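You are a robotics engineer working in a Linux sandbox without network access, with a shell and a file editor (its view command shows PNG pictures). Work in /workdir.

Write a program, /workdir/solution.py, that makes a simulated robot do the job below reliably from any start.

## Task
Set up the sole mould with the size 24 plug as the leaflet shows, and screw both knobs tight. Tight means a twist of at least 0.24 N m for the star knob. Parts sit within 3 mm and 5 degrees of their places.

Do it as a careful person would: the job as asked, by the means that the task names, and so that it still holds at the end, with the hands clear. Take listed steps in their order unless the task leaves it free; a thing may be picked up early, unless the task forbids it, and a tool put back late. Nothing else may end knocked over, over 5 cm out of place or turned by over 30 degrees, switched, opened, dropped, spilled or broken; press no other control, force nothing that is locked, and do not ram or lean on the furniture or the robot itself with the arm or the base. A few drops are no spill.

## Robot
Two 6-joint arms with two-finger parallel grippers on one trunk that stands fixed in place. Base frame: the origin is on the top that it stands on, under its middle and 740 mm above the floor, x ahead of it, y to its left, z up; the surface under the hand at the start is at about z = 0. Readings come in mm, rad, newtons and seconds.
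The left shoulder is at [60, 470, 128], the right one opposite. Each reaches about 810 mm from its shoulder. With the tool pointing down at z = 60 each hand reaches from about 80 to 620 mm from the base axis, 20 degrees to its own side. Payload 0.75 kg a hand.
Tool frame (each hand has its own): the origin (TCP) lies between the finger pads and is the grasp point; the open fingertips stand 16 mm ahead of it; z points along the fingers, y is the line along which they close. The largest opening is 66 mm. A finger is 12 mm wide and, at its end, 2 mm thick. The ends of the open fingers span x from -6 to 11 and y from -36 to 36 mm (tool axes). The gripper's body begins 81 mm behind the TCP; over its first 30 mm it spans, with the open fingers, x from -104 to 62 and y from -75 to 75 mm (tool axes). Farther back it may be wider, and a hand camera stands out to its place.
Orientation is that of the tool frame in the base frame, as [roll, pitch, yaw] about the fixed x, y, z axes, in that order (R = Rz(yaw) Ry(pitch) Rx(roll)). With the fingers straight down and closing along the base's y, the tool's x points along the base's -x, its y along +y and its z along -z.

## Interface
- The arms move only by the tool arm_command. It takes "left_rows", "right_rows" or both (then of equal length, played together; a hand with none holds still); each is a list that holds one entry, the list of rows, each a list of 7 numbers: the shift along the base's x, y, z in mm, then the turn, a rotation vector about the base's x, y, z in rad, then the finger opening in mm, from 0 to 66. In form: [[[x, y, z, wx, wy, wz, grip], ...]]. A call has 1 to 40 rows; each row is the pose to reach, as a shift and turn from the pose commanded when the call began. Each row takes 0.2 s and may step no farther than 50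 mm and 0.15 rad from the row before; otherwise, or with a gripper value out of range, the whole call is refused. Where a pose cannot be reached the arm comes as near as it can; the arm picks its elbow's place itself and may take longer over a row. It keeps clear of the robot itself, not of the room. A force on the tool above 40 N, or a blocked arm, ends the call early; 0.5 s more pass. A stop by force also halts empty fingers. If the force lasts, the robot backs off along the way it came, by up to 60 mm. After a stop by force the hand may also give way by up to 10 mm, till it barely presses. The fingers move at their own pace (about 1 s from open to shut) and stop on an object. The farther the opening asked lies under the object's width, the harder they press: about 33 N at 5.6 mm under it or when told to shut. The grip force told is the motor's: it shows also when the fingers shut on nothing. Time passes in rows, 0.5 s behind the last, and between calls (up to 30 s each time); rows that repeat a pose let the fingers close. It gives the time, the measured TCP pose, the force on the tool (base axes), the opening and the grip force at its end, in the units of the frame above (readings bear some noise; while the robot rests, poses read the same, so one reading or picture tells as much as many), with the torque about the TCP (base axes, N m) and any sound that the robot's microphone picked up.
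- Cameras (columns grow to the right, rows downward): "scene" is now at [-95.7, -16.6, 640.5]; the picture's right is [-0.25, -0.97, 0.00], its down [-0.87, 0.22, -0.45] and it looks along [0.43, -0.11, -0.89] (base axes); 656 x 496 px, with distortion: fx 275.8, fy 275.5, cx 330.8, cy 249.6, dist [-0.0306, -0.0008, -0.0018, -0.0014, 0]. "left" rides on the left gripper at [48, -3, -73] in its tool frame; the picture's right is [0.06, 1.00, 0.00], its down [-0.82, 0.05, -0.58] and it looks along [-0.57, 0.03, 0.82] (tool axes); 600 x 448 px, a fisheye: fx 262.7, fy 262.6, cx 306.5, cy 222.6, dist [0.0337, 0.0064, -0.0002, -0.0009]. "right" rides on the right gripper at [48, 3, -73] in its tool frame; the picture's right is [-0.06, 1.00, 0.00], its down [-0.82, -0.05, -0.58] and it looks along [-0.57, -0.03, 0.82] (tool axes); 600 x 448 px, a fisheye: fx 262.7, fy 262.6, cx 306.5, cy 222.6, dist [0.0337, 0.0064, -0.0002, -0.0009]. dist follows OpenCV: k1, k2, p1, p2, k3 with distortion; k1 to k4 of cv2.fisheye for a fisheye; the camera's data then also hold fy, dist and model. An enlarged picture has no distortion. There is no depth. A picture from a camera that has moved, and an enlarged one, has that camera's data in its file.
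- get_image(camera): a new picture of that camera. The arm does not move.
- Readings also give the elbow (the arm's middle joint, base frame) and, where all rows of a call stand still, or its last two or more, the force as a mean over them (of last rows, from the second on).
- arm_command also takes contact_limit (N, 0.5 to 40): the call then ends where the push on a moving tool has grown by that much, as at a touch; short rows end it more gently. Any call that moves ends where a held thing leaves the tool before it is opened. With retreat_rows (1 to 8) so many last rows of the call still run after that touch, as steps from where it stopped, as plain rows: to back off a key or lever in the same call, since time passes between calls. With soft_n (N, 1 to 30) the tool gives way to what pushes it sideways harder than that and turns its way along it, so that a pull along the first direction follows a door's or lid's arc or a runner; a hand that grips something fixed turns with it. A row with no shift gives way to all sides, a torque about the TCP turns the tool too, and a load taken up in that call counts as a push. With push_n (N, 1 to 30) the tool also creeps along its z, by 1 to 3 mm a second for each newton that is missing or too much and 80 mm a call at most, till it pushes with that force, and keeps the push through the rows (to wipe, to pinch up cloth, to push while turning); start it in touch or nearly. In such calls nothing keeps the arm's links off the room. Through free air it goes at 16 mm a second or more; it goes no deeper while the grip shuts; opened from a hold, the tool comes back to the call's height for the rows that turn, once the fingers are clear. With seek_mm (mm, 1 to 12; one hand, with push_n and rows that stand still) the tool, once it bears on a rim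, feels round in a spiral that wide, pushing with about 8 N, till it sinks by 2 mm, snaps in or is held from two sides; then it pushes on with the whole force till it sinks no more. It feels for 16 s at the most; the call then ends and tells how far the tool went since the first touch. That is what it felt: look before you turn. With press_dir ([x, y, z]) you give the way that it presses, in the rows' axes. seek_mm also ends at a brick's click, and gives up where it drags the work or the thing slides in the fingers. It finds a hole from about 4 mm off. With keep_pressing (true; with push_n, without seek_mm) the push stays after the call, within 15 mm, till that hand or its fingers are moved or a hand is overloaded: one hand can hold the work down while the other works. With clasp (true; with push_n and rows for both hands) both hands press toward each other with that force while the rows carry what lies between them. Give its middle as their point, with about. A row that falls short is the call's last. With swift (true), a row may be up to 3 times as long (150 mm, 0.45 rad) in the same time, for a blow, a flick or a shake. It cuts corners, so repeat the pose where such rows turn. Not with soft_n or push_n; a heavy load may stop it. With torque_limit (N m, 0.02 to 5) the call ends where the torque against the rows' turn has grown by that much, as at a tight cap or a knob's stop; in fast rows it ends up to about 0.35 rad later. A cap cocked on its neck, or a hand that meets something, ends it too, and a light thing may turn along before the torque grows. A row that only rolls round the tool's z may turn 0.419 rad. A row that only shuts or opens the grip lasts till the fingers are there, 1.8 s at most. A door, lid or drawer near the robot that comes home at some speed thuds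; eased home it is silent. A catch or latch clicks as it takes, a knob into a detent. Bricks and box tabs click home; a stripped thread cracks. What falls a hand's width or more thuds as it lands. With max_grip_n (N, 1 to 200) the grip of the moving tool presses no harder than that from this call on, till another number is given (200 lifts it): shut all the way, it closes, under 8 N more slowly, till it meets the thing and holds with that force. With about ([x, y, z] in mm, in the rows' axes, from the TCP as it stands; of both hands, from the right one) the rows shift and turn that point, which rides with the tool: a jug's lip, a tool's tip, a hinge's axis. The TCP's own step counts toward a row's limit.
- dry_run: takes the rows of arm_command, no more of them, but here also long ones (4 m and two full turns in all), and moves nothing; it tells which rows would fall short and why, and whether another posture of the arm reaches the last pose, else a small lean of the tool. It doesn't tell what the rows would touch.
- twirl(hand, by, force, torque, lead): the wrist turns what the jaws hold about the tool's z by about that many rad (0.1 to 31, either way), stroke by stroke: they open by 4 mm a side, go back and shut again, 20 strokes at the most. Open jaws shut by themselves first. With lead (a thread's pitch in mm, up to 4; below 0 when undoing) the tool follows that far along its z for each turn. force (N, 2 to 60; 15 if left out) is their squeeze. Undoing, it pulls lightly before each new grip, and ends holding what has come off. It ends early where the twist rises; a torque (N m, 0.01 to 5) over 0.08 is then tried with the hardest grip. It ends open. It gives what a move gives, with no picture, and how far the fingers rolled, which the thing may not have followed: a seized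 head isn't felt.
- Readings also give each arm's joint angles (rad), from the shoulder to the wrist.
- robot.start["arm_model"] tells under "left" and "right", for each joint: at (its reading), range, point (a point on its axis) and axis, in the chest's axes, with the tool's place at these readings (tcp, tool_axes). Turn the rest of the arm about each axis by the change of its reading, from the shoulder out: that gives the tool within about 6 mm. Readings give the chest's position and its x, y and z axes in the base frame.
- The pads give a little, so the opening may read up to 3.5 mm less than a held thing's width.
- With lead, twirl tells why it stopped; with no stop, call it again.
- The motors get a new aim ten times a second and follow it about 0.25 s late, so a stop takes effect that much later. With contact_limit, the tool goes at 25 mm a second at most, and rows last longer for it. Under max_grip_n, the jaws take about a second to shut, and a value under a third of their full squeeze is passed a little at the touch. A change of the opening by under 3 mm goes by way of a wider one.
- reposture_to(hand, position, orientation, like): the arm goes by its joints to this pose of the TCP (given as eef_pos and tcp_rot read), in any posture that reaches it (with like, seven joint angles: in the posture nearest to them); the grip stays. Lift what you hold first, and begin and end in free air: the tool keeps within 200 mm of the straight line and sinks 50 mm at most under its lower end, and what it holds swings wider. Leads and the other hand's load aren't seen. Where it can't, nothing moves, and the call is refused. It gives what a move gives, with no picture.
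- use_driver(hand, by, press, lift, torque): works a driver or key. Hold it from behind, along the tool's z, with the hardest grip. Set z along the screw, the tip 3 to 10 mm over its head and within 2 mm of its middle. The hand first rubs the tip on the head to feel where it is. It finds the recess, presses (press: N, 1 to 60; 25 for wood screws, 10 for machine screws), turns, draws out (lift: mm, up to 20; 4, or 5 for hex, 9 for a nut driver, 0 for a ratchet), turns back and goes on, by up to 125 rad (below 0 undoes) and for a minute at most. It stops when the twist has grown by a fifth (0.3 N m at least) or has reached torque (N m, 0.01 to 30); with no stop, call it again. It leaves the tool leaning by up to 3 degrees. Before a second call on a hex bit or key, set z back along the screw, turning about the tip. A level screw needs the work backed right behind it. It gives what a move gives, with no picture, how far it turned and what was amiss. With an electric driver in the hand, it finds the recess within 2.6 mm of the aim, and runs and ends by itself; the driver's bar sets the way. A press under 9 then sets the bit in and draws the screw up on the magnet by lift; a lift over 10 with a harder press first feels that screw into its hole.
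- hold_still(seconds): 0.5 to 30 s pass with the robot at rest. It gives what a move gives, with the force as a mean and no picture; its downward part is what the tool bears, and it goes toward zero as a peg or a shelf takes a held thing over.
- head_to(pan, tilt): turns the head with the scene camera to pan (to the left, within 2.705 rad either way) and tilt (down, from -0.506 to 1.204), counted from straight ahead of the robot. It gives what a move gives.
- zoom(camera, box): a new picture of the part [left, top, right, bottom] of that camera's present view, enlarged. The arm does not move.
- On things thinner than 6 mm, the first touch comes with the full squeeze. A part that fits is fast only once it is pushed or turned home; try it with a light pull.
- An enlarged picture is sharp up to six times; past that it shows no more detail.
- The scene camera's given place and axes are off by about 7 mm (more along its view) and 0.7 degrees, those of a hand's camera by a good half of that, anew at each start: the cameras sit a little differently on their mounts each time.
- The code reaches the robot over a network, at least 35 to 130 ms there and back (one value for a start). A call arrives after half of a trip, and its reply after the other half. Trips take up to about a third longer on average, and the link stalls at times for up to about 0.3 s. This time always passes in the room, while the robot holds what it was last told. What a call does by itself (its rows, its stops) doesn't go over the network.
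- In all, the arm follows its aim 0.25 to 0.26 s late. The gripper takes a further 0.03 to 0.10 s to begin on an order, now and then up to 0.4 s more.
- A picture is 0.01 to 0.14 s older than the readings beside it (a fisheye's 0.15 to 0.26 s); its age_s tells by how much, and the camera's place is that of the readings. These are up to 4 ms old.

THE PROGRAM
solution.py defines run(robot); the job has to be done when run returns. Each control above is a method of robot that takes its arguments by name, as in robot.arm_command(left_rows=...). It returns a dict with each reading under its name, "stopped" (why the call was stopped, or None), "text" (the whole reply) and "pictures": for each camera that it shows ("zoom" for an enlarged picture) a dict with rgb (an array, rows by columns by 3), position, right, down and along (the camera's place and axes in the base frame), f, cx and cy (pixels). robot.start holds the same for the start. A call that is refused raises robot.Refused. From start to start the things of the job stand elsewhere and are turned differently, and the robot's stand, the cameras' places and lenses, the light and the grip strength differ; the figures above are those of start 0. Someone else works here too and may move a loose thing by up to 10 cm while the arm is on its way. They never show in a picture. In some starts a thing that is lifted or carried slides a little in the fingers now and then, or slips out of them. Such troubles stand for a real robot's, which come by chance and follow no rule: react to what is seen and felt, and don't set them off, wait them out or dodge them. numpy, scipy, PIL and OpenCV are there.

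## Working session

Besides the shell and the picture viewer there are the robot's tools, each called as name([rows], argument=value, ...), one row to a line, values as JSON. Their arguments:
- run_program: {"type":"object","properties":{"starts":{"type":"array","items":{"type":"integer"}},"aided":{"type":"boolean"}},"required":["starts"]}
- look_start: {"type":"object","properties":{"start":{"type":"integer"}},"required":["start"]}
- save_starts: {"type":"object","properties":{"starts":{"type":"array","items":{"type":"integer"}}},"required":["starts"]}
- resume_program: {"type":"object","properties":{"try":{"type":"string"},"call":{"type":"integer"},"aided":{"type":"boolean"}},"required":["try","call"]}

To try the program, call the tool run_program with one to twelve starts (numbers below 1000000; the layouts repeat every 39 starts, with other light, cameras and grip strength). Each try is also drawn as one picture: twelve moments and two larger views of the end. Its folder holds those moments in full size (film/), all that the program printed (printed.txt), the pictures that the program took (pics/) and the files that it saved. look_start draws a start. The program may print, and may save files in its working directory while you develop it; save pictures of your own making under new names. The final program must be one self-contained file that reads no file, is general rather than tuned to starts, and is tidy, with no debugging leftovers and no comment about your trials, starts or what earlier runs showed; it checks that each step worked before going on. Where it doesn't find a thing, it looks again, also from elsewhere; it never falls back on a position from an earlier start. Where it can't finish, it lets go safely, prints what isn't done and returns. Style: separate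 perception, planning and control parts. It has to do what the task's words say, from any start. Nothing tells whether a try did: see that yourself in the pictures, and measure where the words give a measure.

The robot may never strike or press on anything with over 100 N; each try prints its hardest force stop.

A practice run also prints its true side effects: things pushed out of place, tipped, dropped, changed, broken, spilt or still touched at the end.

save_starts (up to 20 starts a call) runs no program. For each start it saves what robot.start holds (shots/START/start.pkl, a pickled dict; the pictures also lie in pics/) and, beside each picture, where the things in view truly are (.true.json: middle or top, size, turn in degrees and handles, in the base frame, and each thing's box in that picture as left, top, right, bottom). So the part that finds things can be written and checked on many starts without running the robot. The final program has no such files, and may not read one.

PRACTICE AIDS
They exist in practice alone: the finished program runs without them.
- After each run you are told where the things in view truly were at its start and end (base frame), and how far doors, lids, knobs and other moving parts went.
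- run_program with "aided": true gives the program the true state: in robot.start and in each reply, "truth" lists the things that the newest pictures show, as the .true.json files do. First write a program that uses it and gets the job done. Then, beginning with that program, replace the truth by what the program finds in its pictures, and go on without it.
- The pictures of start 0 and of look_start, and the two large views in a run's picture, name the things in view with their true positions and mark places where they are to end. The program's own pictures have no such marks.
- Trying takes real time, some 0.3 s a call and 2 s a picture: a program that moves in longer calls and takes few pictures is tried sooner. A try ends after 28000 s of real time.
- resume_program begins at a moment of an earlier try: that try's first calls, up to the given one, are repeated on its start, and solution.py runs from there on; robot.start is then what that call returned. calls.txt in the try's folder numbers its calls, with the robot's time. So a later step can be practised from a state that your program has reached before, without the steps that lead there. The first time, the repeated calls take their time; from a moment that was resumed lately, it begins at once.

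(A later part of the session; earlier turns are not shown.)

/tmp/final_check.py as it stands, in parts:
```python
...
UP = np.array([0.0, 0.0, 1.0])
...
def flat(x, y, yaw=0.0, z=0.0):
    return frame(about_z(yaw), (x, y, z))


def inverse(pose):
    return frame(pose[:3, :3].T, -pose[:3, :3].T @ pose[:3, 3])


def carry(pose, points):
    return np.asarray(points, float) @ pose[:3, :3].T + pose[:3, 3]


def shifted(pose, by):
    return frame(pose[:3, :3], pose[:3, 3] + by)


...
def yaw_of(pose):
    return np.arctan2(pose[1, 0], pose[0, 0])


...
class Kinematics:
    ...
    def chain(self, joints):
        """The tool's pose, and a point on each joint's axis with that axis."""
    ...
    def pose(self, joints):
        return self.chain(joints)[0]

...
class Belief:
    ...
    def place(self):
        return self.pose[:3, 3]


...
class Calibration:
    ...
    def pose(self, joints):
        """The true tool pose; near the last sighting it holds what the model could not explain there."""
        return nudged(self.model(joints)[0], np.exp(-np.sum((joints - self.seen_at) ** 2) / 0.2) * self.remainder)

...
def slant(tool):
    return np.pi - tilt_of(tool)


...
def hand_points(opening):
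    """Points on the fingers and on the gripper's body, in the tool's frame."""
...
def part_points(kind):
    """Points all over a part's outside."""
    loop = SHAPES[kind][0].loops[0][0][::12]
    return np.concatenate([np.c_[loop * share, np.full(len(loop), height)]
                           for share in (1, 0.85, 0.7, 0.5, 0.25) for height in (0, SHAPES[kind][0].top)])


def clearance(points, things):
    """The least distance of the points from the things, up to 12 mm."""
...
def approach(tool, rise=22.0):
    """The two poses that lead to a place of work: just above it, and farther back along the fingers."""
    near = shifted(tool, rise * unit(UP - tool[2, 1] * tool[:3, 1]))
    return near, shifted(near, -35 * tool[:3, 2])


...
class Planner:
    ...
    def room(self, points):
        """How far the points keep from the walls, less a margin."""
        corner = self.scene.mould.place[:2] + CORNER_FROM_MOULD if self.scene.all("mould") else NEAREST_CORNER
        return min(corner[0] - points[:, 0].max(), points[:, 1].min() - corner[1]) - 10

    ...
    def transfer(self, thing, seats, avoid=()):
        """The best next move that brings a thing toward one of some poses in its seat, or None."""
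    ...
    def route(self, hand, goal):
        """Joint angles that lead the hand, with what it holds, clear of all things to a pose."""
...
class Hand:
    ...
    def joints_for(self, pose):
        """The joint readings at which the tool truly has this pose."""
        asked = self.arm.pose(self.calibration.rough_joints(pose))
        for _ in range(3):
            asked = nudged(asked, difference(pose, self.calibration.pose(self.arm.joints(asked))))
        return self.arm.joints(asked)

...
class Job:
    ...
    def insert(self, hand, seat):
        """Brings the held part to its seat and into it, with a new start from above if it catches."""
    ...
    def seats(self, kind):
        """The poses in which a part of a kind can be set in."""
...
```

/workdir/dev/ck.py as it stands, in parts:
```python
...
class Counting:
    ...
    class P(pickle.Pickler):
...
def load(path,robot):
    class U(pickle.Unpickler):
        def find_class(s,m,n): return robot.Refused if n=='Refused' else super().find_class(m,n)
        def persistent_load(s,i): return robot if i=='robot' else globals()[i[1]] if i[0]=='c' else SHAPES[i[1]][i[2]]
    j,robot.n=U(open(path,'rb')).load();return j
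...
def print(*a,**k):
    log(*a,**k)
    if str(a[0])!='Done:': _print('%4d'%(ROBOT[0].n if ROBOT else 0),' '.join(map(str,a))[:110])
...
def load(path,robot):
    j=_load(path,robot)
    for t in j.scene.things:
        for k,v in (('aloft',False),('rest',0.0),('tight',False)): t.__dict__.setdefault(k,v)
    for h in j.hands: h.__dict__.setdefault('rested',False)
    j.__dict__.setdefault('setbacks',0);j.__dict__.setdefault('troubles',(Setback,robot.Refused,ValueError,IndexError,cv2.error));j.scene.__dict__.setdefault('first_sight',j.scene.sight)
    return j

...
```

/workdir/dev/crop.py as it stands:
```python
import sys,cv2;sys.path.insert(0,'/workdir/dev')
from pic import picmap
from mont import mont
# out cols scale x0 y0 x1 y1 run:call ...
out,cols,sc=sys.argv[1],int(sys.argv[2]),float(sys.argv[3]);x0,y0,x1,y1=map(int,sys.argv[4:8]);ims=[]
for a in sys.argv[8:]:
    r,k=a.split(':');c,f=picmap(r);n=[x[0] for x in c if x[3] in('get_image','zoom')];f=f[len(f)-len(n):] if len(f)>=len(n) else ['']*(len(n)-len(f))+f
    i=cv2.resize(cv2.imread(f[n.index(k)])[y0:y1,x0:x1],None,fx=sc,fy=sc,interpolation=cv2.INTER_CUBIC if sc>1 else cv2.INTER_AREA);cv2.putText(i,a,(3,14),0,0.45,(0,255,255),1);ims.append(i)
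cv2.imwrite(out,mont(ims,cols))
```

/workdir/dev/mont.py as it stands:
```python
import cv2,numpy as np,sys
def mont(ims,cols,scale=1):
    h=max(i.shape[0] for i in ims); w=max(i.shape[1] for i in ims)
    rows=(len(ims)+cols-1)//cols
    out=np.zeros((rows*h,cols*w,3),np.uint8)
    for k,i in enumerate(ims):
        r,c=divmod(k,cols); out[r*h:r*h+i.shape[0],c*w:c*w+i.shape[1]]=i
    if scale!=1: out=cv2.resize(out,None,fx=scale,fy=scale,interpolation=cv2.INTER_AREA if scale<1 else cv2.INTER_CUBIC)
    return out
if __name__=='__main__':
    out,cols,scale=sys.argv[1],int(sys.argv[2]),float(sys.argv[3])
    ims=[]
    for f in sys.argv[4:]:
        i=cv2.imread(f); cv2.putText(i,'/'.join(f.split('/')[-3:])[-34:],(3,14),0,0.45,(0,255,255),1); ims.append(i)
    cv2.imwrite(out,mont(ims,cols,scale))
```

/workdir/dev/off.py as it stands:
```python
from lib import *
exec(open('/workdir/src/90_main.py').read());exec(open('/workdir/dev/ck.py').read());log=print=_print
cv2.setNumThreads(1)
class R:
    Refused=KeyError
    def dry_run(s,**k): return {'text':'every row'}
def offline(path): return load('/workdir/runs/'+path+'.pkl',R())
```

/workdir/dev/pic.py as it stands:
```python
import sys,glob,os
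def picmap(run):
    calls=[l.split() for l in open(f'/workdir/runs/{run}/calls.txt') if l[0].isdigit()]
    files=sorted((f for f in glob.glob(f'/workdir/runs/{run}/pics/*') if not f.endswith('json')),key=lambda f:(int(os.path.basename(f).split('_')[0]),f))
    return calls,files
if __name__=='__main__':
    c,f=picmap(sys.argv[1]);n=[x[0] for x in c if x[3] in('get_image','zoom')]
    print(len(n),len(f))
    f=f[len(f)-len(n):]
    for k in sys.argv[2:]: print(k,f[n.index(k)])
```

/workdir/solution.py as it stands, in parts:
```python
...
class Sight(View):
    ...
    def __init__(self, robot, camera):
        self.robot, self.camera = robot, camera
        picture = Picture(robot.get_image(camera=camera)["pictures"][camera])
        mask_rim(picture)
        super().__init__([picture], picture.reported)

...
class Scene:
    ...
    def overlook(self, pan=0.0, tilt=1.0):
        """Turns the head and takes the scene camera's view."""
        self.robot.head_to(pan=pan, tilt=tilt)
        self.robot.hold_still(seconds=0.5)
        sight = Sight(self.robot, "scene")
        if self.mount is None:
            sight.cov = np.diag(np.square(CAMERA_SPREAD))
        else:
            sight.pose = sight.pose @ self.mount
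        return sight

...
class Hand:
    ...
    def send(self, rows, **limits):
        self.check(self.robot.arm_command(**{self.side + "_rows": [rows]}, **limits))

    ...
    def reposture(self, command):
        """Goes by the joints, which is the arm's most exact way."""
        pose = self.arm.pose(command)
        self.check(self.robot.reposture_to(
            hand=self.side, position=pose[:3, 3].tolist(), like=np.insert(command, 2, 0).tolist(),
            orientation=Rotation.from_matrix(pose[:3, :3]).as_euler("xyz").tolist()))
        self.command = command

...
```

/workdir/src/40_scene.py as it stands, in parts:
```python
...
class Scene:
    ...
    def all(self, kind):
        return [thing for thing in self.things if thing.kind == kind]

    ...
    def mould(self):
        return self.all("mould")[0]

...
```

run_program(starts=[124,126,127,128,130,132,133,134,135,136,137,145])

```text
start 124: the program ran to its end; ended at 945 s after 774 calls; force stops 0; side effects: none; picture: runs/063_start124/film.png
truly, at the start (base frame, mm): heel insert middle [209.0, 2.0, 8.0], turned -138.0 degrees; waist insert middle [237.0, 170.0, 8.0], turned 169.0 degrees; toe insert middle [117.0, 240.0, 8.0], turned -161.0 degrees; size plug middle [133.0, 13.0, 8.0], turned -50.0 degrees; ring plate middle [374.0, 404.0, 7.0], turned -18.0 degrees; top plate middle [422.0, -311.0, 22.0], turned -96.0 degrees; star knob middle [252.0, -368.0, 14.0], turned 128.0 degrees; star knob middle [449.0, -148.0, 14.0], turned -2.0 degrees; size plug middle [255.0, -280.0, 8.0], turned -90.0 degrees; size plug middle [310.0, -310.0, 8.0], turned -90.0 degrees; mould leaflet middle [616.0, 144.0, 133.0], turned -93.0 degrees
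truly, at the end (base frame, mm): heel insert middle [365.0, 84.0, 26.0], turned -90.0 degrees; waist insert middle [363.0, 41.0, 26.0], turned -89.0 degrees; toe insert middle [364.0, -14.0, 26.0], turned -91.0 degrees; size plug middle [364.0, 43.0, 26.0], turned -91.0 degrees; ring plate middle [365.0, 30.0, 33.0], turned -90.0 degrees; top plate middle [365.0, 31.0, 59.0], turned -90.0 degrees; star knob middle [402.0, -56.0, 62.0], turned 161.0 degrees; star knob middle [328.0, 116.0, 62.0], turned -107.0 degrees; size plug middle [310.0, -310.0, 8.0], turned -90.0 degrees; size plug middle [255.0, -280.0, 8.0], turned -90.0 degrees
Setback: the heel insert is not where it was
Done: heel insert
Done: toe insert
Done: waist insert
Done: size 24 plug
Done: ring plate
Done: top plate
Done: star knob
Done: star knob

start 126: the program ran to its end; ended at 907 s after 753 calls; force stops 0; side effects: none; picture: runs/063_start126/film.png
truly, at the start (base frame, mm): heel insert middle [159.0, 135.0, 8.0], turned -58.0 degrees; waist insert middle [163.0, 2.0, 8.0], turned 43.0 degrees; toe insert middle [433.0, 373.0, 8.0], turned 70.0 degrees; size plug middle [374.0, -308.0, 8.0], turned -8.0 degrees; ring plate middle [381.0, 199.0, 7.0], turned 176.0 degrees; top plate middle [127.0, -221.0, 22.0], turned 135.0 degrees; star knob middle [477.0, -24.0, 14.0], turned -69.0 degrees; star knob middle [298.0, -482.0, 14.0], turned 150.0 degrees; mould leaflet middle [634.0, -70.0, 133.0], turned -90.0 degrees; size plug middle [255.0, -380.0, 8.0], turned -90.0 degrees
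truly, at the end (base frame, mm): heel insert middle [364.0, -16.0, 26.0], turned -90.0 degrees; waist insert middle [363.0, -61.0, 26.0], turned -90.0 degrees; toe insert middle [365.0, -114.0, 26.0], turned -90.0 degrees; size plug middle [363.0, -60.0, 26.0], turned -89.0 degrees; ring plate middle [365.0, -71.0, 33.0], turned -90.0 degrees; top plate middle [365.0, -69.0, 59.0], turned -90.0 degrees; star knob middle [328.0, 16.0, 62.0], turned -47.0 degrees; star knob middle [402.0, -156.0, 62.0], turned 72.0 degrees; size plug middle [310.0, -410.0, 8.0], turned -90.0 degrees; size plug middle [255.0, -380.0, 8.0], turned -90.0 degrees; sealed wax tin middle [645.0, -470.0, 30.0], turned -78.0 degrees
Done: heel insert
Done: toe insert
Done: waist insert
Setback: the size 24 plug is not where it was
Done: size 24 plug
Done: ring plate
Done: top plate
Done: star knob
Done: star knob

start 127: the program ran to its end; ended at 884 s after 753 calls; force stops 0; side effects: none; picture: runs/063_start127/film.png
truly, at the start (base frame, mm): heel insert middle [60.0, 107.0, 8.0], turned 16.0 degrees; waist insert middle [234.0, 52.0, 8.0], turned -128.0 degrees; toe insert middle [305.0, 245.0, 8.0], turned -80.0 degrees; size plug middle [466.0, -361.0, 8.0], turned 7.0 degrees; ring plate middle [429.0, 187.0, 7.0], turned -97.0 degrees; top plate middle [175.0, -158.0, 22.0], turned -95.0 degrees; star knob middle [286.0, -322.0, 14.0], turned 117.0 degrees; star knob middle [467.0, -505.0, 14.0], turned 66.0 degrees; mould leaflet middle [630.0, -90.0, 133.0], turned -91.0 degrees; size plug middle [255.0, -380.0, 8.0], turned -90.0 degrees; size plug middle [310.0, -410.0, 8.0], turned -90.0 degrees
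truly, at the end (base frame, mm): heel insert middle [364.0, -18.0, 26.0], turned -91.0 degrees; waist insert middle [363.0, -61.0, 26.0], turned -90.0 degrees; toe insert middle [364.0, -114.0, 26.0], turned -90.0 degrees; size plug middle [363.0, -60.0, 26.0], turned -91.0 degrees; ring plate middle [365.0, -70.0, 33.0], turned -90.0 degrees; top plate middle [365.0, -69.0, 59.0], turned -90.0 degrees; star knob middle [328.0, 16.0, 62.0], turned 133.0 degrees; star knob middle [402.0, -156.0, 62.0], turned 11.0 degrees; size plug middle [310.0, -410.0, 8.0], turned -90.0 degrees; size plug middle [255.0, -380.0, 8.0], turned -90.0 degrees
Done: heel insert
Done: toe insert
Done: waist insert
Done: size 24 plug
Done: ring plate
Done: top plate
Done: star knob
Done: star knob

start 128: the program ran to its end; ended at 904 s after 737 calls; force stops 0; side effects: none; picture: runs/063_start128/film.png
truly, at the start (base frame, mm): heel insert middle [402.0, 225.0, 8.0], turned 45.0 degrees; waist insert middle [171.0, 2.0, 8.0], turned -136.0 degrees; toe insert middle [213.0, 229.0, 8.0], turned -121.0 degrees; size plug middle [99.0, 28.0, 8.0], turned -67.0 degrees; ring plate middle [356.0, 448.0, 7.0], turned -29.0 degrees; top plate middle [403.0, -266.0, 22.0], turned -1.0 degrees; star knob middle [115.0, -196.0, 14.0], turned -35.0 degrees; star knob middle [279.0, -148.0, 14.0], turned -96.0 degrees; sealed wax tin middle [595.0, -370.0, 30.0], turned -78.0 degrees; size plug middle [260.0, -310.0, 8.0], turned -90.0 degrees; size plug middle [205.0, -280.0, 8.0], turned -90.0 degrees
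truly, at the end (base frame, mm): heel insert middle [314.0, 84.0, 26.0], turned -90.0 degrees; waist insert middle [314.0, 40.0, 26.0], turned -90.0 degrees; toe insert middle [315.0, -14.0, 26.0], turned -90.0 degrees; size plug middle [314.0, 41.0, 26.0], turned -90.0 degrees; ring plate middle [315.0, 31.0, 33.0], turned -90.0 degrees; top plate middle [314.0, 30.0, 59.0], turned -90.0 degrees; star knob middle [352.0, -56.0, 62.0], turned -109.0 degrees; star knob middle [278.0, 116.0, 62.0], turned 133.0 degrees; size plug middle [260.0, -310.0, 8.0], turned -90.0 degrees; size plug middle [205.0, -280.0, 8.0], turned -90.0 degrees; sealed wax tin middle [595.0, -370.0, 30.0], turned -78.0 degrees
Done: heel insert
Done: toe insert
Done: waist insert
Done: size 24 plug
Done: ring plate
Done: top plate
Done: star knob
Done: star knob

start 130: the program ran to its end; ended at 1006 s after 805 calls; force stops 5, the hardest at 40 N; side effects: none; picture: runs/063_start130/film.png
truly, at the start (base frame, mm): heel insert middle [209.0, -94.0, 8.0], turned 29.0 degrees; waist insert middle [295.0, 107.0, 8.0], turned -154.0 degrees; toe insert middle [281.0, 336.0, 8.0], turned 143.0 degrees; size plug middle [226.0, -318.0, 8.0], turned -155.0 degrees; ring plate middle [547.0, 292.0, 7.0], turned 91.0 degrees; top plate middle [443.0, -328.0, 22.0], turned -95.0 degrees; star knob middle [256.0, -223.0, 14.0], turned 139.0 degrees; star knob middle [219.0, 81.0, 14.0], turned 112.0 degrees; mould leaflet middle [634.0, -70.0, 133.0], turned -90.0 degrees; size plug middle [255.0, -380.0, 8.0], turned -90.0 degrees; size plug middle [310.0, -410.0, 8.0], turned -90.0 degrees
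truly, at the end (base frame, mm): ring plate middle [365.0, -70.0, 33.0], turned -90.0 degrees; top plate middle [365.0, -69.0, 59.0], turned -90.0 degrees; star knob middle [402.0, -156.0, 62.0], turned 73.0 degrees; star knob middle [328.0, 16.0, 62.0], turned 44.0 degrees; size plug middle [310.0, -410.0, 8.0], turned -90.0 degrees; size plug middle [255.0, -380.0, 8.0], turned -90.0 degrees
Done: heel insert
Done: toe insert
Done: waist insert
Done: size 24 plug
Setback: the left arm was stopped: stopped in row 8 (left hand): the held thing left the tool; the commanded pose is now the measured one
Setback: the left arm was stopped: stopped in row 3 (left hand): the force on the tool passed its limit at 40 N (the readings are from after the stop); the commanded pose is now the measured one
While letting go: the left arm was stopped: stopped in row 5 (left hand): the arm was blocked; the commanded pose is now the measured one
While letting go: the left arm was stopped: stopped in row 4 (left hand): the force on the tool passed its limit at 40 N (the readings are from after the stop); the commanded pose is now the measured one
While letting go: the left arm was stopped: stopped in row 4 (left hand): the force on the tool passed its limit at 40 N (the readings are from after the stop); the commanded pose is now the measured one
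Setback: the left arm was stopped: stopped in row 4 (left hand): the force on the tool passed its limit at 40 N (the readings are from after the stop); the commanded pose is now the measured one
While letting go: the left arm was stopped: stopped in row 3 (left hand): the force on the tool passed its limit at 40 N (the readings are from after the stop); the commanded pose is now the measured one
Done: ring plate
Done: top plate
Done: star knob
Done: star knob

start 132: the program ran to its end; ended at 1008 s after 815 calls; force stops 0; side effects: none; picture: runs/063_start132/film.png
truly, at the start (base frame, mm): heel insert middle [316.0, 233.0, 8.0], turned -15.0 degrees; waist insert middle [156.0, 202.0, 8.0], turned -22.0 degrees; toe insert middle [274.0, 466.0, 8.0], turned 4.0 degrees; size plug middle [155.0, -379.0, 8.0], turned -71.0 degrees; ring plate middle [508.0, 302.0, 7.0], turned 7.0 degrees; top plate middle [414.0, -410.0, 22.0], turned -95.0 degrees; star knob middle [315.0, -203.0, 14.0], turned 169.0 degrees; star knob middle [98.0, -316.0, 14.0], turned -106.0 degrees; size plug middle [310.0, -360.0, 8.0], turned -90.0 degrees; size plug middle [255.0, -330.0, 8.0], turned -90.0 degrees; sealed wax tin middle [645.0, -420.0, 30.0], turned -78.0 degrees
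truly, at the end (base frame, mm): heel insert middle [365.0, 34.0, 26.0], turned -90.0 degrees; waist insert middle [364.0, -9.0, 26.0], turned -90.0 degrees; toe insert middle [365.0, -64.0, 26.0], turned -90.0 degrees; size plug middle [364.0, -8.0, 26.0], turned -92.0 degrees; ring plate middle [365.0, -20.0, 33.0], turned -90.0 degrees; top plate middle [365.0, -19.0, 59.0], turned -90.0 degrees; star knob middle [402.0, -106.0, 62.0], turned 130.0 degrees; star knob middle [328.0, 66.0, 62.0], turned 133.0 degrees; size plug middle [310.0, -360.0, 8.0], turned -90.0 degrees; size plug middle [255.0, -330.0, 8.0], turned -90.0 degrees; sealed wax tin middle [645.0, -420.0, 30.0], turned -78.0 degrees
Done: heel insert
Done: toe insert
Done: waist insert
Done: size 24 plug
Done: ring plate
Done: top plate
Done: star knob
Done: star knob

start 133: the program ran to its end; ended at 956 s after 790 calls; force stops 0; side effects: none; picture: runs/063_start133/film.png
truly, at the start (base frame, mm): heel insert middle [441.0, 110.0, 8.0], turned -90.0 degrees; waist insert middle [176.0, -87.0, 8.0], turned 112.0 degrees; toe insert middle [219.0, 408.0, 8.0], turned 113.0 degrees; size plug middle [248.0, -61.0, 8.0], turned -157.0 degrees; ring plate middle [459.0, 284.0, 7.0], turned -110.0 degrees; top plate middle [396.0, -382.0, 22.0], turned 92.0 degrees; star knob middle [466.0, -19.0, 14.0], turned 102.0 degrees; star knob middle [297.0, -258.0, 14.0], turned -176.0 degrees; mould leaflet middle [604.0, -124.0, 133.0], turned -90.0 degrees; size plug middle [255.0, -380.0, 8.0], turned -90.0 degrees
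truly, at the end (base frame, mm): heel insert middle [365.0, -15.0, 26.0], turned -91.0 degrees; waist insert middle [363.0, -61.0, 26.0], turned -90.0 degrees; toe insert middle [364.0, -114.0, 26.0], turned -90.0 degrees; size plug middle [364.0, -60.0, 26.0], turned -90.0 degrees; ring plate middle [365.0, -70.0, 33.0], turned -90.0 degrees; top plate middle [365.0, -69.0, 59.0], turned -90.0 degrees; star knob middle [328.0, 16.0, 62.0], turned 133.0 degrees; star knob middle [402.0, -156.0, 62.0], turned 71.0 degrees; size plug middle [310.0, -410.0, 8.0], turned -90.0 degrees; size plug middle [255.0, -380.0, 8.0], turned -90.0 degrees
Setback: the left arm was stopped: stopped in row 8 (left hand): the held thing left the tool; the commanded pose is now the measured one
Done: heel insert
Done: toe insert
Done: waist insert
Done: size 24 plug
Done: ring plate
Done: top plate
Done: star knob
Done: star knob

start 134: the program ran to its end; ended at 1083 s after 900 calls; force stops 0; side effects: none; picture: runs/063_start134/film.png
truly, at the start (base frame, mm): heel insert middle [223.0, 134.0, 8.0], turned 51.0 degrees; waist insert middle [102.0, 264.0, 8.0], turned 36.0 degrees; toe insert middle [310.0, 384.0, 8.0], turned -104.0 degrees; size plug middle [298.0, -244.0, 8.0], turned 105.0 degrees; ring plate middle [452.0, 305.0, 7.0], turned 84.0 degrees; top plate middle [436.0, -290.0, 22.0], turned -94.0 degrees; star knob middle [279.0, -423.0, 14.0], turned 128.0 degrees; star knob middle [95.0, -241.0, 14.0], turned 121.0 degrees; size plug middle [255.0, -280.0, 8.0], turned -90.0 degrees; size plug middle [310.0, -310.0, 8.0], turned -90.0 degrees; mould leaflet middle [632.0, 30.0, 133.0], turned -90.0 degrees
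truly, at the end (base frame, mm): ring plate middle [365.0, 30.0, 33.0], turned -90.0 degrees; top plate middle [365.0, 30.0, 59.0], turned -90.0 degrees; star knob middle [402.0, -56.0, 62.0], turned 133.0 degrees; star knob middle [328.0, 116.0, 62.0], turned 11.0 degrees; size plug middle [310.0, -310.0, 8.0], turned -90.0 degrees; size plug middle [255.0, -280.0, 8.0], turned -90.0 degrees
Done: heel insert
Done: toe insert
Setback: the waist insert is not where it was
Setback: the left arm was stopped: stopped in row 9 (left hand): the held thing left the tool; the commanded pose is now the measured one
Done: waist insert
Done: size 24 plug
Done: ring plate
Setback: the top plate does not sit in its place
Done: top plate
Done: star knob
Done: star knob

start 135: the program ran to its end; ended at 921 s after 784 calls; force stops 0; side effects: none; picture: runs/063_start135/film.png
truly, at the start (base frame, mm): heel insert middle [237.0, 58.0, 8.0], turned -81.0 degrees; waist insert middle [416.0, 298.0, 8.0], turned -39.0 degrees; toe insert middle [235.0, 178.0, 8.0], turned -76.0 degrees; size plug middle [145.0, 107.0, 8.0], turned 64.0 degrees; ring plate middle [533.0, 380.0, 7.0], turned -95.0 degrees; top plate middle [443.0, -412.0, 22.0], turned 101.0 degrees; star knob middle [468.0, -194.0, 14.0], turned -157.0 degrees; star knob middle [189.0, -380.0, 14.0], turned -37.0 degrees; size plug middle [255.0, -280.0, 8.0], turned -90.0 degrees; size plug middle [310.0, -310.0, 8.0], turned -90.0 degrees; mould leaflet middle [631.0, -33.0, 133.0], turned -90.0 degrees
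truly, at the end (base frame, mm): heel insert middle [365.0, 85.0, 26.0], turned -91.0 degrees; waist insert middle [363.0, 42.0, 26.0], turned -91.0 degrees; toe insert middle [365.0, -14.0, 26.0], turned -90.0 degrees; size plug middle [364.0, 42.0, 26.0], turned -89.0 degrees; ring plate middle [365.0, 30.0, 33.0], turned -90.0 degrees; top plate middle [365.0, 30.0, 59.0], turned -90.0 degrees; star knob middle [402.0, -56.0, 62.0], turned -136.0 degrees; star knob middle [328.0, 116.0, 62.0], turned -167.0 degrees; size plug middle [310.0, -310.0, 8.0], turned -90.0 degrees; size plug middle [255.0, -280.0, 8.0], turned -90.0 degrees
Setback: the heel insert is not where it was
Done: heel insert
Done: toe insert
Done: waist insert
Done: size 24 plug
Done: ring plate
Done: top plate
Done: star knob
Done: star knob

start 136: the program ran to its end; ended at 1020 s after 831 calls; force stops 0; side effects: none; picture: runs/063_start136/film.png
truly, at the start (base frame, mm): heel insert middle [181.0, -41.0, 8.0], turned -39.0 degrees; waist insert middle [145.0, 350.0, 8.0], turned 155.0 degrees; toe insert middle [150.0, 224.0, 8.0], turned 18.0 degrees; size plug middle [221.0, -183.0, 8.0], turned 17.0 degrees; ring plate middle [424.0, 244.0, 7.0], turned 97.0 degrees; top plate middle [415.0, -331.0, 22.0], turned 78.0 degrees; star knob middle [487.0, -25.0, 14.0], turned -32.0 degrees; star knob middle [106.0, -10.0, 14.0], turned 30.0 degrees; mould leaflet middle [631.0, -107.0, 133.0], turned -90.0 degrees; size plug middle [255.0, -330.0, 8.0], turned -90.0 degrees; size plug middle [310.0, -360.0, 8.0], turned -90.0 degrees
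truly, at the end (base frame, mm): heel insert middle [364.0, 34.0, 26.0], turned -91.0 degrees; waist insert middle [363.0, -11.0, 26.0], turned -90.0 degrees; toe insert middle [365.0, -64.0, 26.0], turned -90.0 degrees; size plug middle [363.0, -10.0, 26.0], turned -91.0 degrees; ring plate middle [365.0, -20.0, 33.0], turned -90.0 degrees; top plate middle [364.0, -20.0, 59.0], turned -90.0 degrees; star knob middle [402.0, -106.0, 62.0], turned -166.0 degrees; star knob middle [328.0, 66.0, 62.0], turned -50.0 degrees; size plug middle [310.0, -360.0, 8.0], turned -90.0 degrees; size plug middle [255.0, -330.0, 8.0], turned -90.0 degrees; sealed wax tin middle [645.0, -420.0, 30.0], turned -78.0 degrees
Done: heel insert
Done: toe insert
Setback: the waist insert is not where it was
Done: waist insert
Done: size 24 plug
Done: ring plate
Done: top plate
Done: star knob
Done: star knob

start 137: the program ran to its end; ended at 889 s after 725 calls; force stops 0; side effects: none; picture: runs/063_start137/film.png
truly, at the start (base frame, mm): heel insert middle [322.0, 185.0, 8.0], turned -17.0 degrees; waist insert middle [204.0, 6.0, 8.0], turned 61.0 degrees; toe insert middle [212.0, 189.0, 8.0], turned -100.0 degrees; size plug middle [104.0, -168.0, 8.0], turned 114.0 degrees; ring plate middle [299.0, 372.0, 7.0], turned 74.0 degrees; top plate middle [463.0, -451.0, 22.0], turned -180.0 degrees; star knob middle [302.0, -233.0, 14.0], turned 19.0 degrees; star knob middle [177.0, -114.0, 14.0], turned 107.0 degrees; mould leaflet middle [581.0, -66.0, 133.0], turned -81.0 degrees; size plug middle [255.0, -380.0, 8.0], turned -90.0 degrees
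truly, at the end (base frame, mm): heel insert middle [365.0, -16.0, 26.0], turned -90.0 degrees; waist insert middle [363.0, -60.0, 26.0], turned -90.0 degrees; toe insert middle [365.0, -114.0, 26.0], turned -90.0 degrees; size plug middle [363.0, -60.0, 26.0], turned -90.0 degrees; ring plate middle [365.0, -70.0, 33.0], turned -90.0 degrees; top plate middle [365.0, -69.0, 59.0], turned -90.0 degrees; star knob middle [328.0, 16.0, 62.0], turned -78.0 degrees; star knob middle [402.0, -156.0, 62.0], turned 11.0 degrees; size plug middle [310.0, -410.0, 8.0], turned -90.0 degrees; size plug middle [255.0, -380.0, 8.0], turned -90.0 degrees
Done: heel insert
Done: toe insert
Done: waist insert
Done: size 24 plug
Done: ring plate
Done: top plate
Done: star knob
Done: star knob

start 145: the program ran to its end; ended at 912 s after 849 calls; force stops 0; side effects: none; picture: runs/063_start145/film.png
truly, at the start (base frame, mm): heel insert middle [95.0, -70.0, 8.0], turned 54.0 degrees; waist insert middle [166.0, 161.0, 8.0], turned -37.0 degrees; toe insert middle [126.0, 336.0, 8.0], turned -137.0 degrees; size plug middle [360.0, -227.0, 8.0], turned -167.0 degrees; ring plate middle [424.0, 251.0, 7.0], turned 22.0 degrees; top plate middle [370.0, -403.0, 22.0], turned 84.0 degrees; star knob middle [169.0, -254.0, 14.0], turned -82.0 degrees; star knob middle [39.0, -290.0, 14.0], turned -84.0 degrees; mould leaflet middle [563.0, -73.0, 133.0], turned -87.0 degrees; size plug middle [205.0, -380.0, 8.0], turned -90.0 degrees; size plug middle [260.0, -410.0, 8.0], turned -90.0 degrees
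truly, at the end (base frame, mm): heel insert middle [315.0, -15.0, 26.0], turned -91.0 degrees; waist insert middle [313.0, -58.0, 26.0], turned -90.0 degrees; toe insert middle [314.0, -114.0, 26.0], turned -90.0 degrees; size plug middle [314.0, -58.0, 26.0], turned -91.0 degrees; ring plate middle [315.0, -70.0, 33.0], turned -90.0 degrees; top plate middle [315.0, -69.0, 59.0], turned -90.0 degrees; star knob middle [278.0, 16.0, 62.0], turned -168.0 degrees; star knob middle [352.0, -156.0, 62.0], turned -170.0 degrees; size plug middle [260.0, -410.0, 8.0], turned -90.0 degrees; size plug middle [205.0, -380.0, 8.0], turned -90.0 degrees; sealed wax tin middle [595.0, -470.0, 30.0], turned -78.0 degrees
Done: heel insert
Done: toe insert
Done: waist insert
Done: size 24 plug
Done: ring plate
Done: top plate
Done: star knob
Done: star knob
```

```bash
cd /workdir; cp solution.py bak/solution_063.py; cat runs/063_start130/printed.txt | cut -c1-200 | tail -22; grep -n "" runs/063_start130/calls.txt | sed -n '290,400p' | awk '{printf "%s %s %s | ", $1,$2,$4} END{print ""}' | sed 's/[0-9]*://g; s/arm_command/A/g; s/reposture_to/R/g; s/hold_still/h/g; s/get_image/IMG/g; s/dry_run/d/g'
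```

```text
Done: heel insert
Done: toe insert
Done: waist insert
Done: size 24 plug
Setback: the left arm was stopped: stopped in row 8 (left hand): the held thing left the tool; the commanded pose is now the measured one
Setback: the left arm was stopped: stopped in row 3 (left hand): the force on the tool passed its limit at 40 N (the readings are from after the stop); the commanded pose is now the measured one
While letting go: the left arm was stopped: stopped in row 5 (left hand): the arm was blocked; the commanded pose is now the measured one
While letting go: the left arm was stopped: stopped in row 4 (left hand): the force on the tool passed its limit at 40 N (the readings are from after the stop); the commanded pose is now the measured 
While letting go: the left arm was stopped: stopped in row 4 (left hand): the force on the tool passed its limit at 40 N (the readings are from after the stop); the commanded pose is now the measured 
Setback: the left arm was stopped: stopped in row 4 (left hand): the force on the tool passed its limit at 40 N (the readings are from after the stop); the commanded pose is now the measured one
While letting go: the left arm was stopped: stopped in row 3 (left hand): the force on the tool passed its limit at 40 N (the readings are from after the stop); the commanded pose is now the measured 
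Done: ring plate
Done: top plate
Done: star knob
Done: star knob
290 321.5 A | 291 322.7 A | 292 324.2 A | 293 324.3 d | 294 327.8 A | 295 328.9 head_to | 296 330.0 h | 297 330.1 IMG | 298 331.5 zoom | 299 333.7 zoom | 300 335.2 zoom | 301 335.5 zoom | 302 335.8 zoom | 303 336.1 zoom | 304 336.5 zoom | 305 336.9 d | 306 340.6 A | 307 341.7 h | 308 341.8 IMG | 309 343.6 A | 310 344.7 h | 311 344.8 IMG | 312 345.8 R | 313 346.9 h | 314 347.8 R | 315 348.9 h | 316 349.8 R | 317 350.9 h | 318 352.3 A | 319 355.0 A | 320 356.1 h | 321 356.2 IMG | 322 356.6 d | 323 356.8 d | 324 357.0 d | 325 357.3 d | 326 358.6 A | 327 361.0 A | 328 362.0 d | 329 362.1 d | 330 363.6 A | 331 365.1 A | 332 366.1 d | 333 366.3 d | 334 368.0 A | 335 370.2 A | 336 371.2 d | 337 371.4 d | 338 372.9 A | 339 373.1 d | 340 374.3 A | 341 376.5 A | 342 377.5 d | 343 379.1 A | 344 381.3 A | 345 382.4 d | 346 384.0 A | 347 385.1 h | 348 385.2 IMG | 349 386.7 R | 350 387.8 h | 351 391.4 A | 352 392.2 R | 353 393.3 h | 354 393.5 IMG | 355 394.5 R | 356 395.6 h | 357 396.4 R | 358 397.6 h | 359 398.4 R | 360 399.5 h | 361 401.2 A | 362 403.2 A | 363 403.4 d | 364 406.6 A | 365 407.7 head_to | 366 408.8 h | 367 408.9 IMG | 368 410.4 zoom | 369 412.6 zoom | 370 414.5 zoom | 371 414.7 zoom | 372 415.0 zoom | 373 415.5 zoom | 374 416.0 zoom | 375 416.4 d | 376 419.7 A | 377 420.8 h | 378 420.9 IMG | 379 422.7 A | 380 423.9 h | 381 424.0 IMG | 382 424.9 R | 383 426.1 h | 384 426.9 R | 385 428.0 h | 386 428.9 R | 387 430.0 h | 388 431.4 A | 389 433.7 A | 390 434.8 h | 391 434.9 IMG | 392 435.3 d | 393 435.6 d | 394 440.6 A | 395 442.2 A | 396 443.4 h | 397 443.5 IMG | 398 445.6 A | 399 446.7 h | 400 446.8 IMG | 
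```

View /workdir/runs/063_start130/film.png

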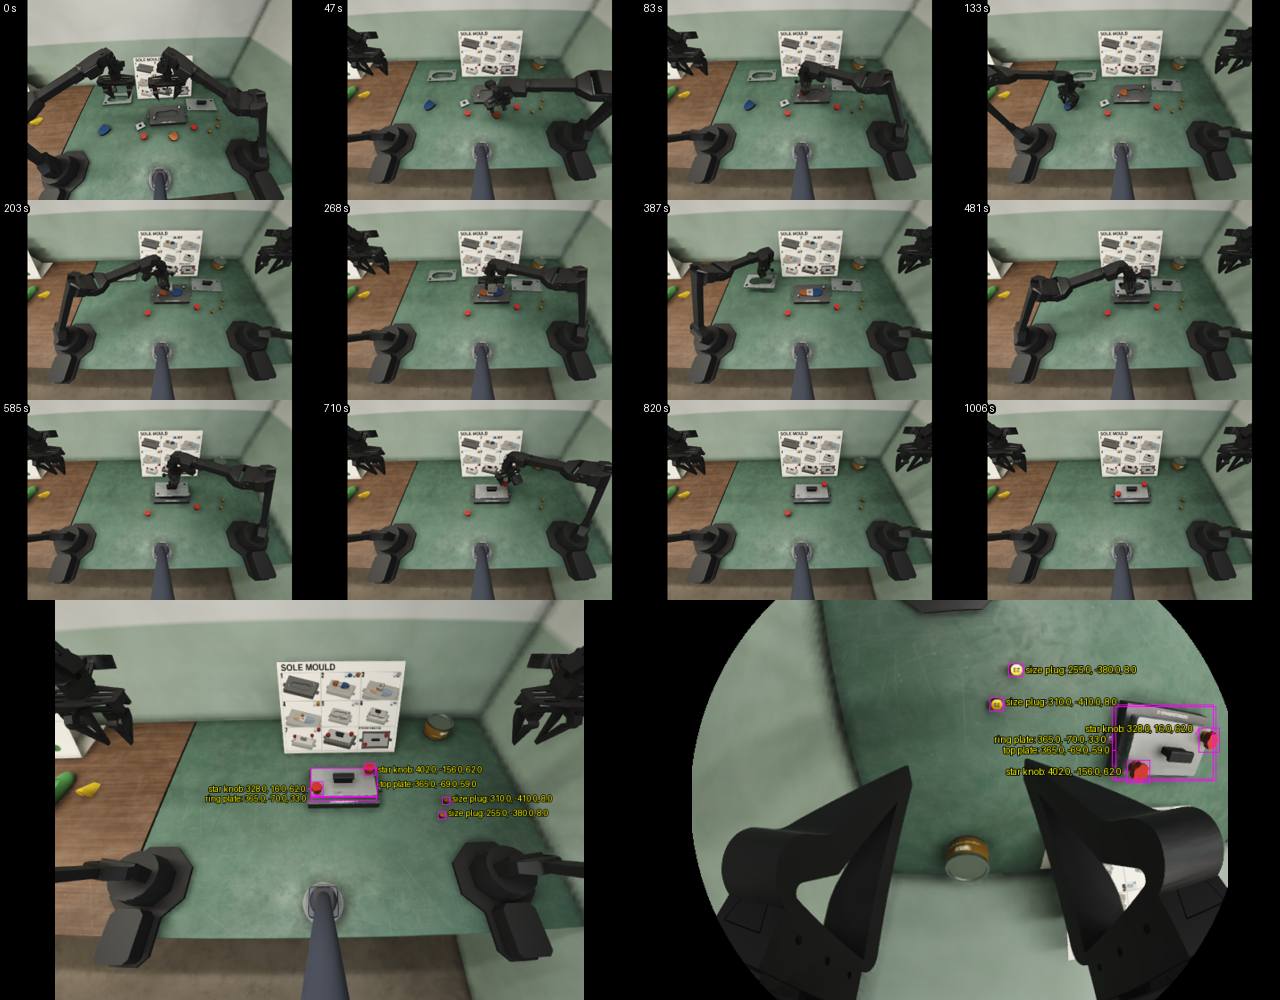

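```bash
cd /workdir; export OMP_NUM_THREADS=1; python3 dev/crop.py /tmp/a.png 3 0.8 0 0 600 448 063_start130:297 063_start130:298 063_start130:308 063_start130:311 063_start130:321 063_start130:348; cat > /tmp/t.py <<'E'
import sys;sys.path.insert(0,'/workdir/dev')
from pic import picmap
import json,numpy as np
c,f=picmap('063_start130');n=[x[0] for x in c if x[3] in('get_image','zoom')];f=f[len(f)-len(n):]
for k in (308,311,321,348,354):
    p=json.load(open(f[n.index(str(k))].replace('.png','.json')));print(k,np.round(p['position']),np.round(p['along'],2),np.round(p['down'],2))
E
python3 /tmp/t.py; ls runs/063_start130/film; head -5 runs/063_start130/calls.txt
```

```text
308 [589. 216. 145.] [-0.02  0.77 -0.64] [-0.08  0.64  0.77]
311 [591. 225. 104.] [-0.03  0.77 -0.64] [-0.07  0.64  0.77]
321 [592. 210. 136.] [-0.04  0.77 -0.63] [-0.06  0.63  0.77]
348 [472. 185. 146.] [ 0.04  0.77 -0.64] [-0.01  0.64  0.77]
354 [474. 184.  78.] [ 0.03  0.89 -0.46] [0.12 0.45 0.88]
00_0s.png
01_47s.png
02_83s.png
03_133s.png
04_203s.png
05_268s.png
06_387s.png
07_481s.png
08_585s.png
09_710s.png
10_820s.png
11_1006s.png
1 0.2 s dry_run
2 2.6 s arm_command
3 2.8 s dry_run
4 5.8 s arm_command
5 7.0 s head_to
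```

View /tmp/a.png

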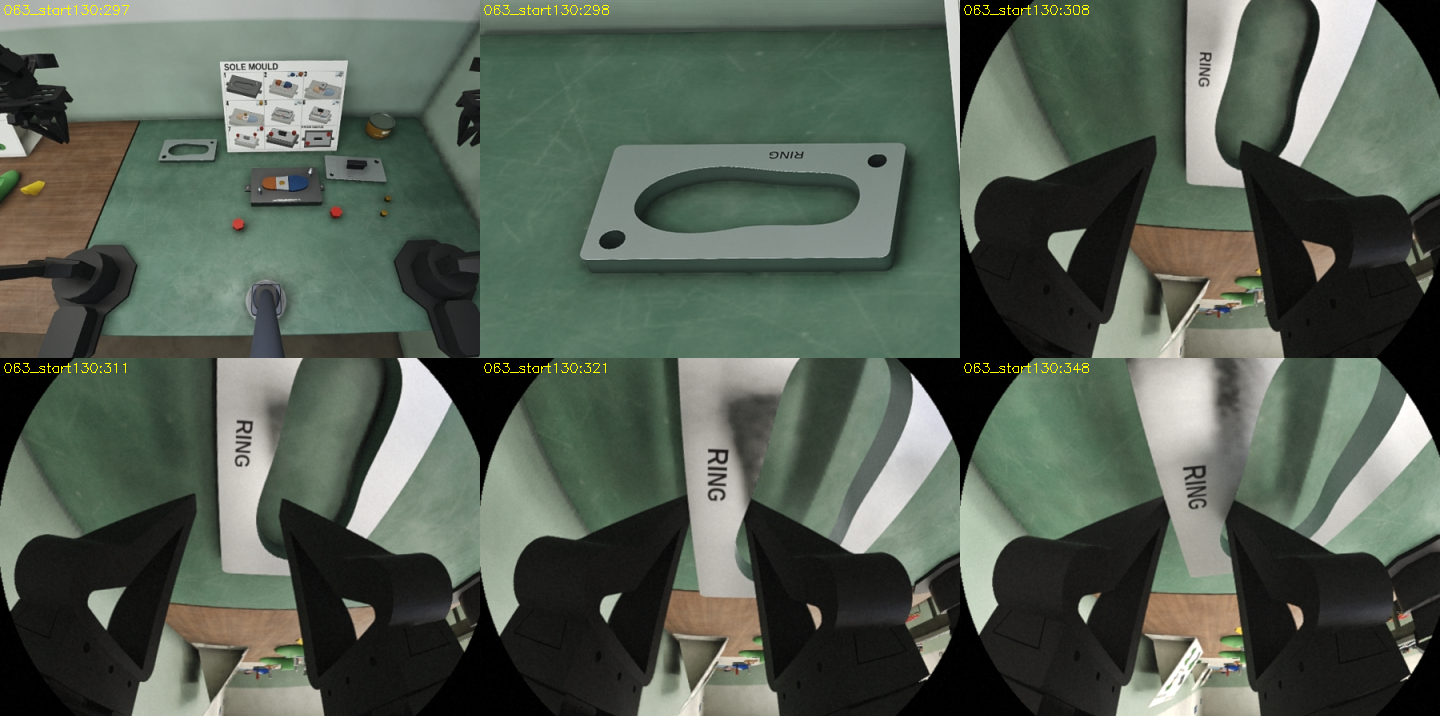

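```bash
cd /workdir/dev; export OMP_NUM_THREADS=1 OPENBLAS_NUM_THREADS=1; grep -n -A12 '"leaflet"' ../src/20_shapes.py | head -40; cat > t16.py <<'E'
from off import *
globals()['DEBUG']=True
j=offline('061_start79/ck4');s=j.scene
ring=s.all('ring')[0];print(ring.place,s.mould.place,[(t.place.round(),round(np.degrees(yaw_of(t.pose)))) for t in s.all('leaflet')])
off=s.mould.place[:2]-(365,-70)
ring.pose=flat(547+off[0],292+off[1],np.radians(91))
for avoid in (0,1):
    m=j.planner.transfer(ring,j.seats('ring'),j.failed_grasps);h=m.hand
    tool=ring.pose@m.grasp.tool
    print(h.side,m.cost,m.final,tool[:3,3].round(),slant(tool),tool[:3,0].round(2))
    j.failed_grasps.append((h,m.grasp))
    s.things.remove(ring);keep=ring.pose
    h.joints=h.joints_for(approach(tool)[1]);h.command=h.joints;h.held,h.grasp,h.grip,h.opening=ring,m.grasp,0,m.grasp.width;ring.pose=inverse(m.grasp.tool)
    goal=approach(shifted(m.goal,5*UP)@m.grasp.tool,48)[1]
    path=j.planner.route(h,goal)
    pts=np.r_[hand_points(h.opening),carry(ring.pose,part_points('ring'))]
    print(np.array([h.joints]+path))
    for a,b in zip([h.joints]+path,path):
        for k in np.linspace(0,1,5):
            q=a+k*(b-a);P=h.calibration.pose(q);w=carry(P,pts)
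            print(P[:3,3].round(),'leaf %.0f'%clearance(w,s.all('leaflet')),'room %.0f'%j.planner.room(w),'xmax %.0f'%w[:,0].max(),'yaw %.0f'%np.degrees(yaw_of(P@ring.pose)),'wrist',h.arm.chain(q)[1][4].round())
        print()
    ring.pose=keep;s.things.append(ring);h.held=None
    break
E
python3 t16.py
```

```text
140:    "leaflet": [Prism(rectangle(24, 420), 0, 6, edges="")]
141-    + [Prism(rectangle(200 - 0.57 * z, 432, middle=(83 + 0.285 * z, 0)), z, z + 22, edges="")
142-       for z in range(0, 264, 22)],
143-    "tin": [Prism(circle(49), 0, 60)],
144-    "pole": [Prism(circle(55), 0, 40), Prism(circle(32), 40, 700)],
145-    "foot": [Prism(circle(95), 0, 9), Prism(circle(62), 9, 170)],
146-}
147-PERIOD = {"plug": 0.0, "tin": 0.0, "knob": np.pi / 3}
148-RADIUS = {kind: max(prism.radius for prism in shape) for kind, shape in SHAPES.items()}
149-LARGE = ("mould", "ring", "top")
150-INSERTS = ("heel", "toe", "waist")
151-SMALL = (*INSERTS, "plug", "knob")
152-# Turns an insert over about its length, which leaves its outline nearly the same.
[308.53 166.25   0.  ] [361.71 -69.74  -0.  ] [(array([550., -70.,   0.]), 0)]
left 1.1380863080726136 True [503. 290.  24.] 0.4500000000000002 [ 0.02 -0.9  -0.43]
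[[ 0.58  0.68  1.12 -0.41  1.58  2.23]
 [ 0.65  0.11  1.85 -0.4   1.46  2.35]
 [ 0.9   0.14  1.62  0.27  1.02 -0.76]
 [ 0.92  0.79  0.72  0.23  1.24 -0.67]]
[503. 275.  77.] leaf 12 room 116 xmax 601 yaw 91 wrist [499. 180. 255.]
[470. 286.  97.] leaf 12 room 149 xmax 568 yaw 91 wrist [467. 191. 275.]
[434. 301. 112.] leaf 12 room 185 xmax 532 yaw 91 wrist [431. 206. 290.]
[396. 319. 122.] leaf 12 room 223 xmax 494 yaw 91 wrist [393. 224. 300.]
[355. 340. 127.] leaf 12 room 263 xmax 454 yaw 91 wrist [353. 245. 305.]

[355. 340. 127.] leaf 12 room 263 xmax 454 yaw 91 wrist [353. 245. 305.]
[352. 275. 125.] leaf 12 room 233 xmax 483 yaw 48 wrist [345. 223. 319.]
[344. 208. 134.] leaf 12 room 270 xmax 447 yaw -0 wrist [334. 201. 333.]
[332. 143. 153.] leaf 12 room 260 xmax 456 yaw -48 wrist [322. 180. 347.]
[314.  81. 183.] leaf 12 room 327 xmax 390 yaw -90 wrist [307. 161. 362.]

[314.  81. 183.] leaf 12 room 327 xmax 390 yaw -90 wrist [307. 161. 362.]
[342.  41. 180.] leaf 12 room 299 xmax 417 yaw -90 wrist [335. 121. 359.]
[366.   5. 171.] leaf 12 room 275 xmax 442 yaw -90 wrist [359.  85. 349.]
[387. -27. 155.] leaf 12 room 254 xmax 462 yaw -90 wrist [379.  53. 333.]
[403. -53. 134.] leaf 12 room 238 xmax 478 yaw -90 wrist [394.  27. 312.]
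```

View /workdir/runs/063_start130/film/06_387s.png

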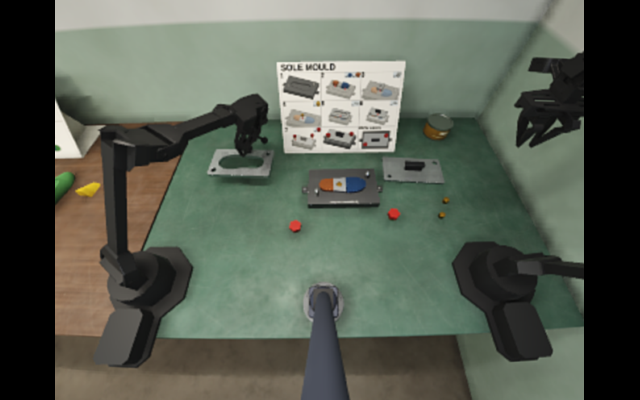

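```bash
cd /workdir/dev; export OMP_NUM_THREADS=1 OPENBLAS_NUM_THREADS=1; sed -i 's/^    break$//' t16.py; python3 t16.py | tail -n +24; sed -n '272,296p' ../runs/063_start130/calls.txt | awk '{printf "%s %s %s | ", $1,$2,$4}'; cd ..; python3 dev/crop.py /tmp/a.png 3 0.8 0 0 600 448 063_start130:$(awk '$4=="get_image" && $1<290 && $1>270 {print $1}' runs/063_start130/calls.txt | tail -1) 063_start130:367 063_start130:354
```

```text
left 1.5286326771628806 True [586. 295.  24.] 0.2999999999999998 [ 0.02 -0.96 -0.3 ]
[[ 0.45  0.97  0.54 -0.32  1.74  2.02]
 [ 0.46  0.58  1.16 -0.31  1.52  2.11]
 [ 1.08  0.4   1.28  0.1   1.17 -0.5 ]
 [ 1.09  0.71  0.84  0.09  1.3  -0.48]]
[587. 284.  79.] leaf 12 room 53 xmax 663 yaw 91 wrist [582. 218. 268.]
[574. 288.  88.] leaf 12 room 65 xmax 651 yaw 91 wrist [570. 221. 276.]
[559. 293.  95.] leaf 12 room 81 xmax 636 yaw 91 wrist [555. 226. 283.]
[540. 300. 100.] leaf 12 room 99 xmax 618 yaw 91 wrist [537. 233. 289.]
[519. 308. 104.] leaf 12 room 120 xmax 597 yaw 92 wrist [516. 241. 293.]

[519. 308. 104.] leaf 12 room 120 xmax 597 yaw 92 wrist [516. 241. 293.]
[485. 218. 112.] leaf 12 room 111 xmax 606 yaw 46 wrist [468. 179. 308.]
[434. 134. 125.] leaf 12 room 184 xmax 532 yaw 0 wrist [411. 126. 322.]
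[367.  61. 140.] leaf 12 room 213 xmax 503 yaw -46 wrist [347.  84. 336.]
[288.   2. 160.] leaf 12 room 331 xmax 386 yaw -90 wrist [279.  54. 349.]

[288.   2. 160.] leaf 12 room 331 xmax 386 yaw -90 wrist [279.  54. 349.]
[297. -15. 156.] leaf 12 room 322 xmax 395 yaw -90 wrist [288.  37. 345.]
[305. -32. 150.] leaf 12 room 314 xmax 403 yaw -90 wrist [296.  20. 339.]
[312. -47. 144.] leaf 12 room 306 xmax 410 yaw -90 wrist [303.   5. 332.]
[319. -61. 136.] leaf 12 room 299 xmax 417 yaw -90 wrist [310.  -9. 324.]

272 301.2 arm_command | 273 302.3 head_to | 274 303.4 hold_still | 275 303.5 get_image | 276 303.8 dry_run | 277 307.3 arm_command | 278 308.4 hold_still | 279 308.5 get_image | 280 310.2 arm_command | 281 311.4 hold_still | 282 311.5 get_image | 283 312.5 reposture_to | 284 313.6 hold_still | 285 314.4 reposture_to | 286 315.6 hold_still | 287 316.4 reposture_to | 288 317.5 hold_still | 289 318.9 arm_command | 290 321.5 arm_command | 291 322.7 arm_command | 292 324.2 arm_command | 293 324.3 dry_run | 294 327.8 arm_command | 295 328.9 head_to | 296 330.0 hold_still | 
```

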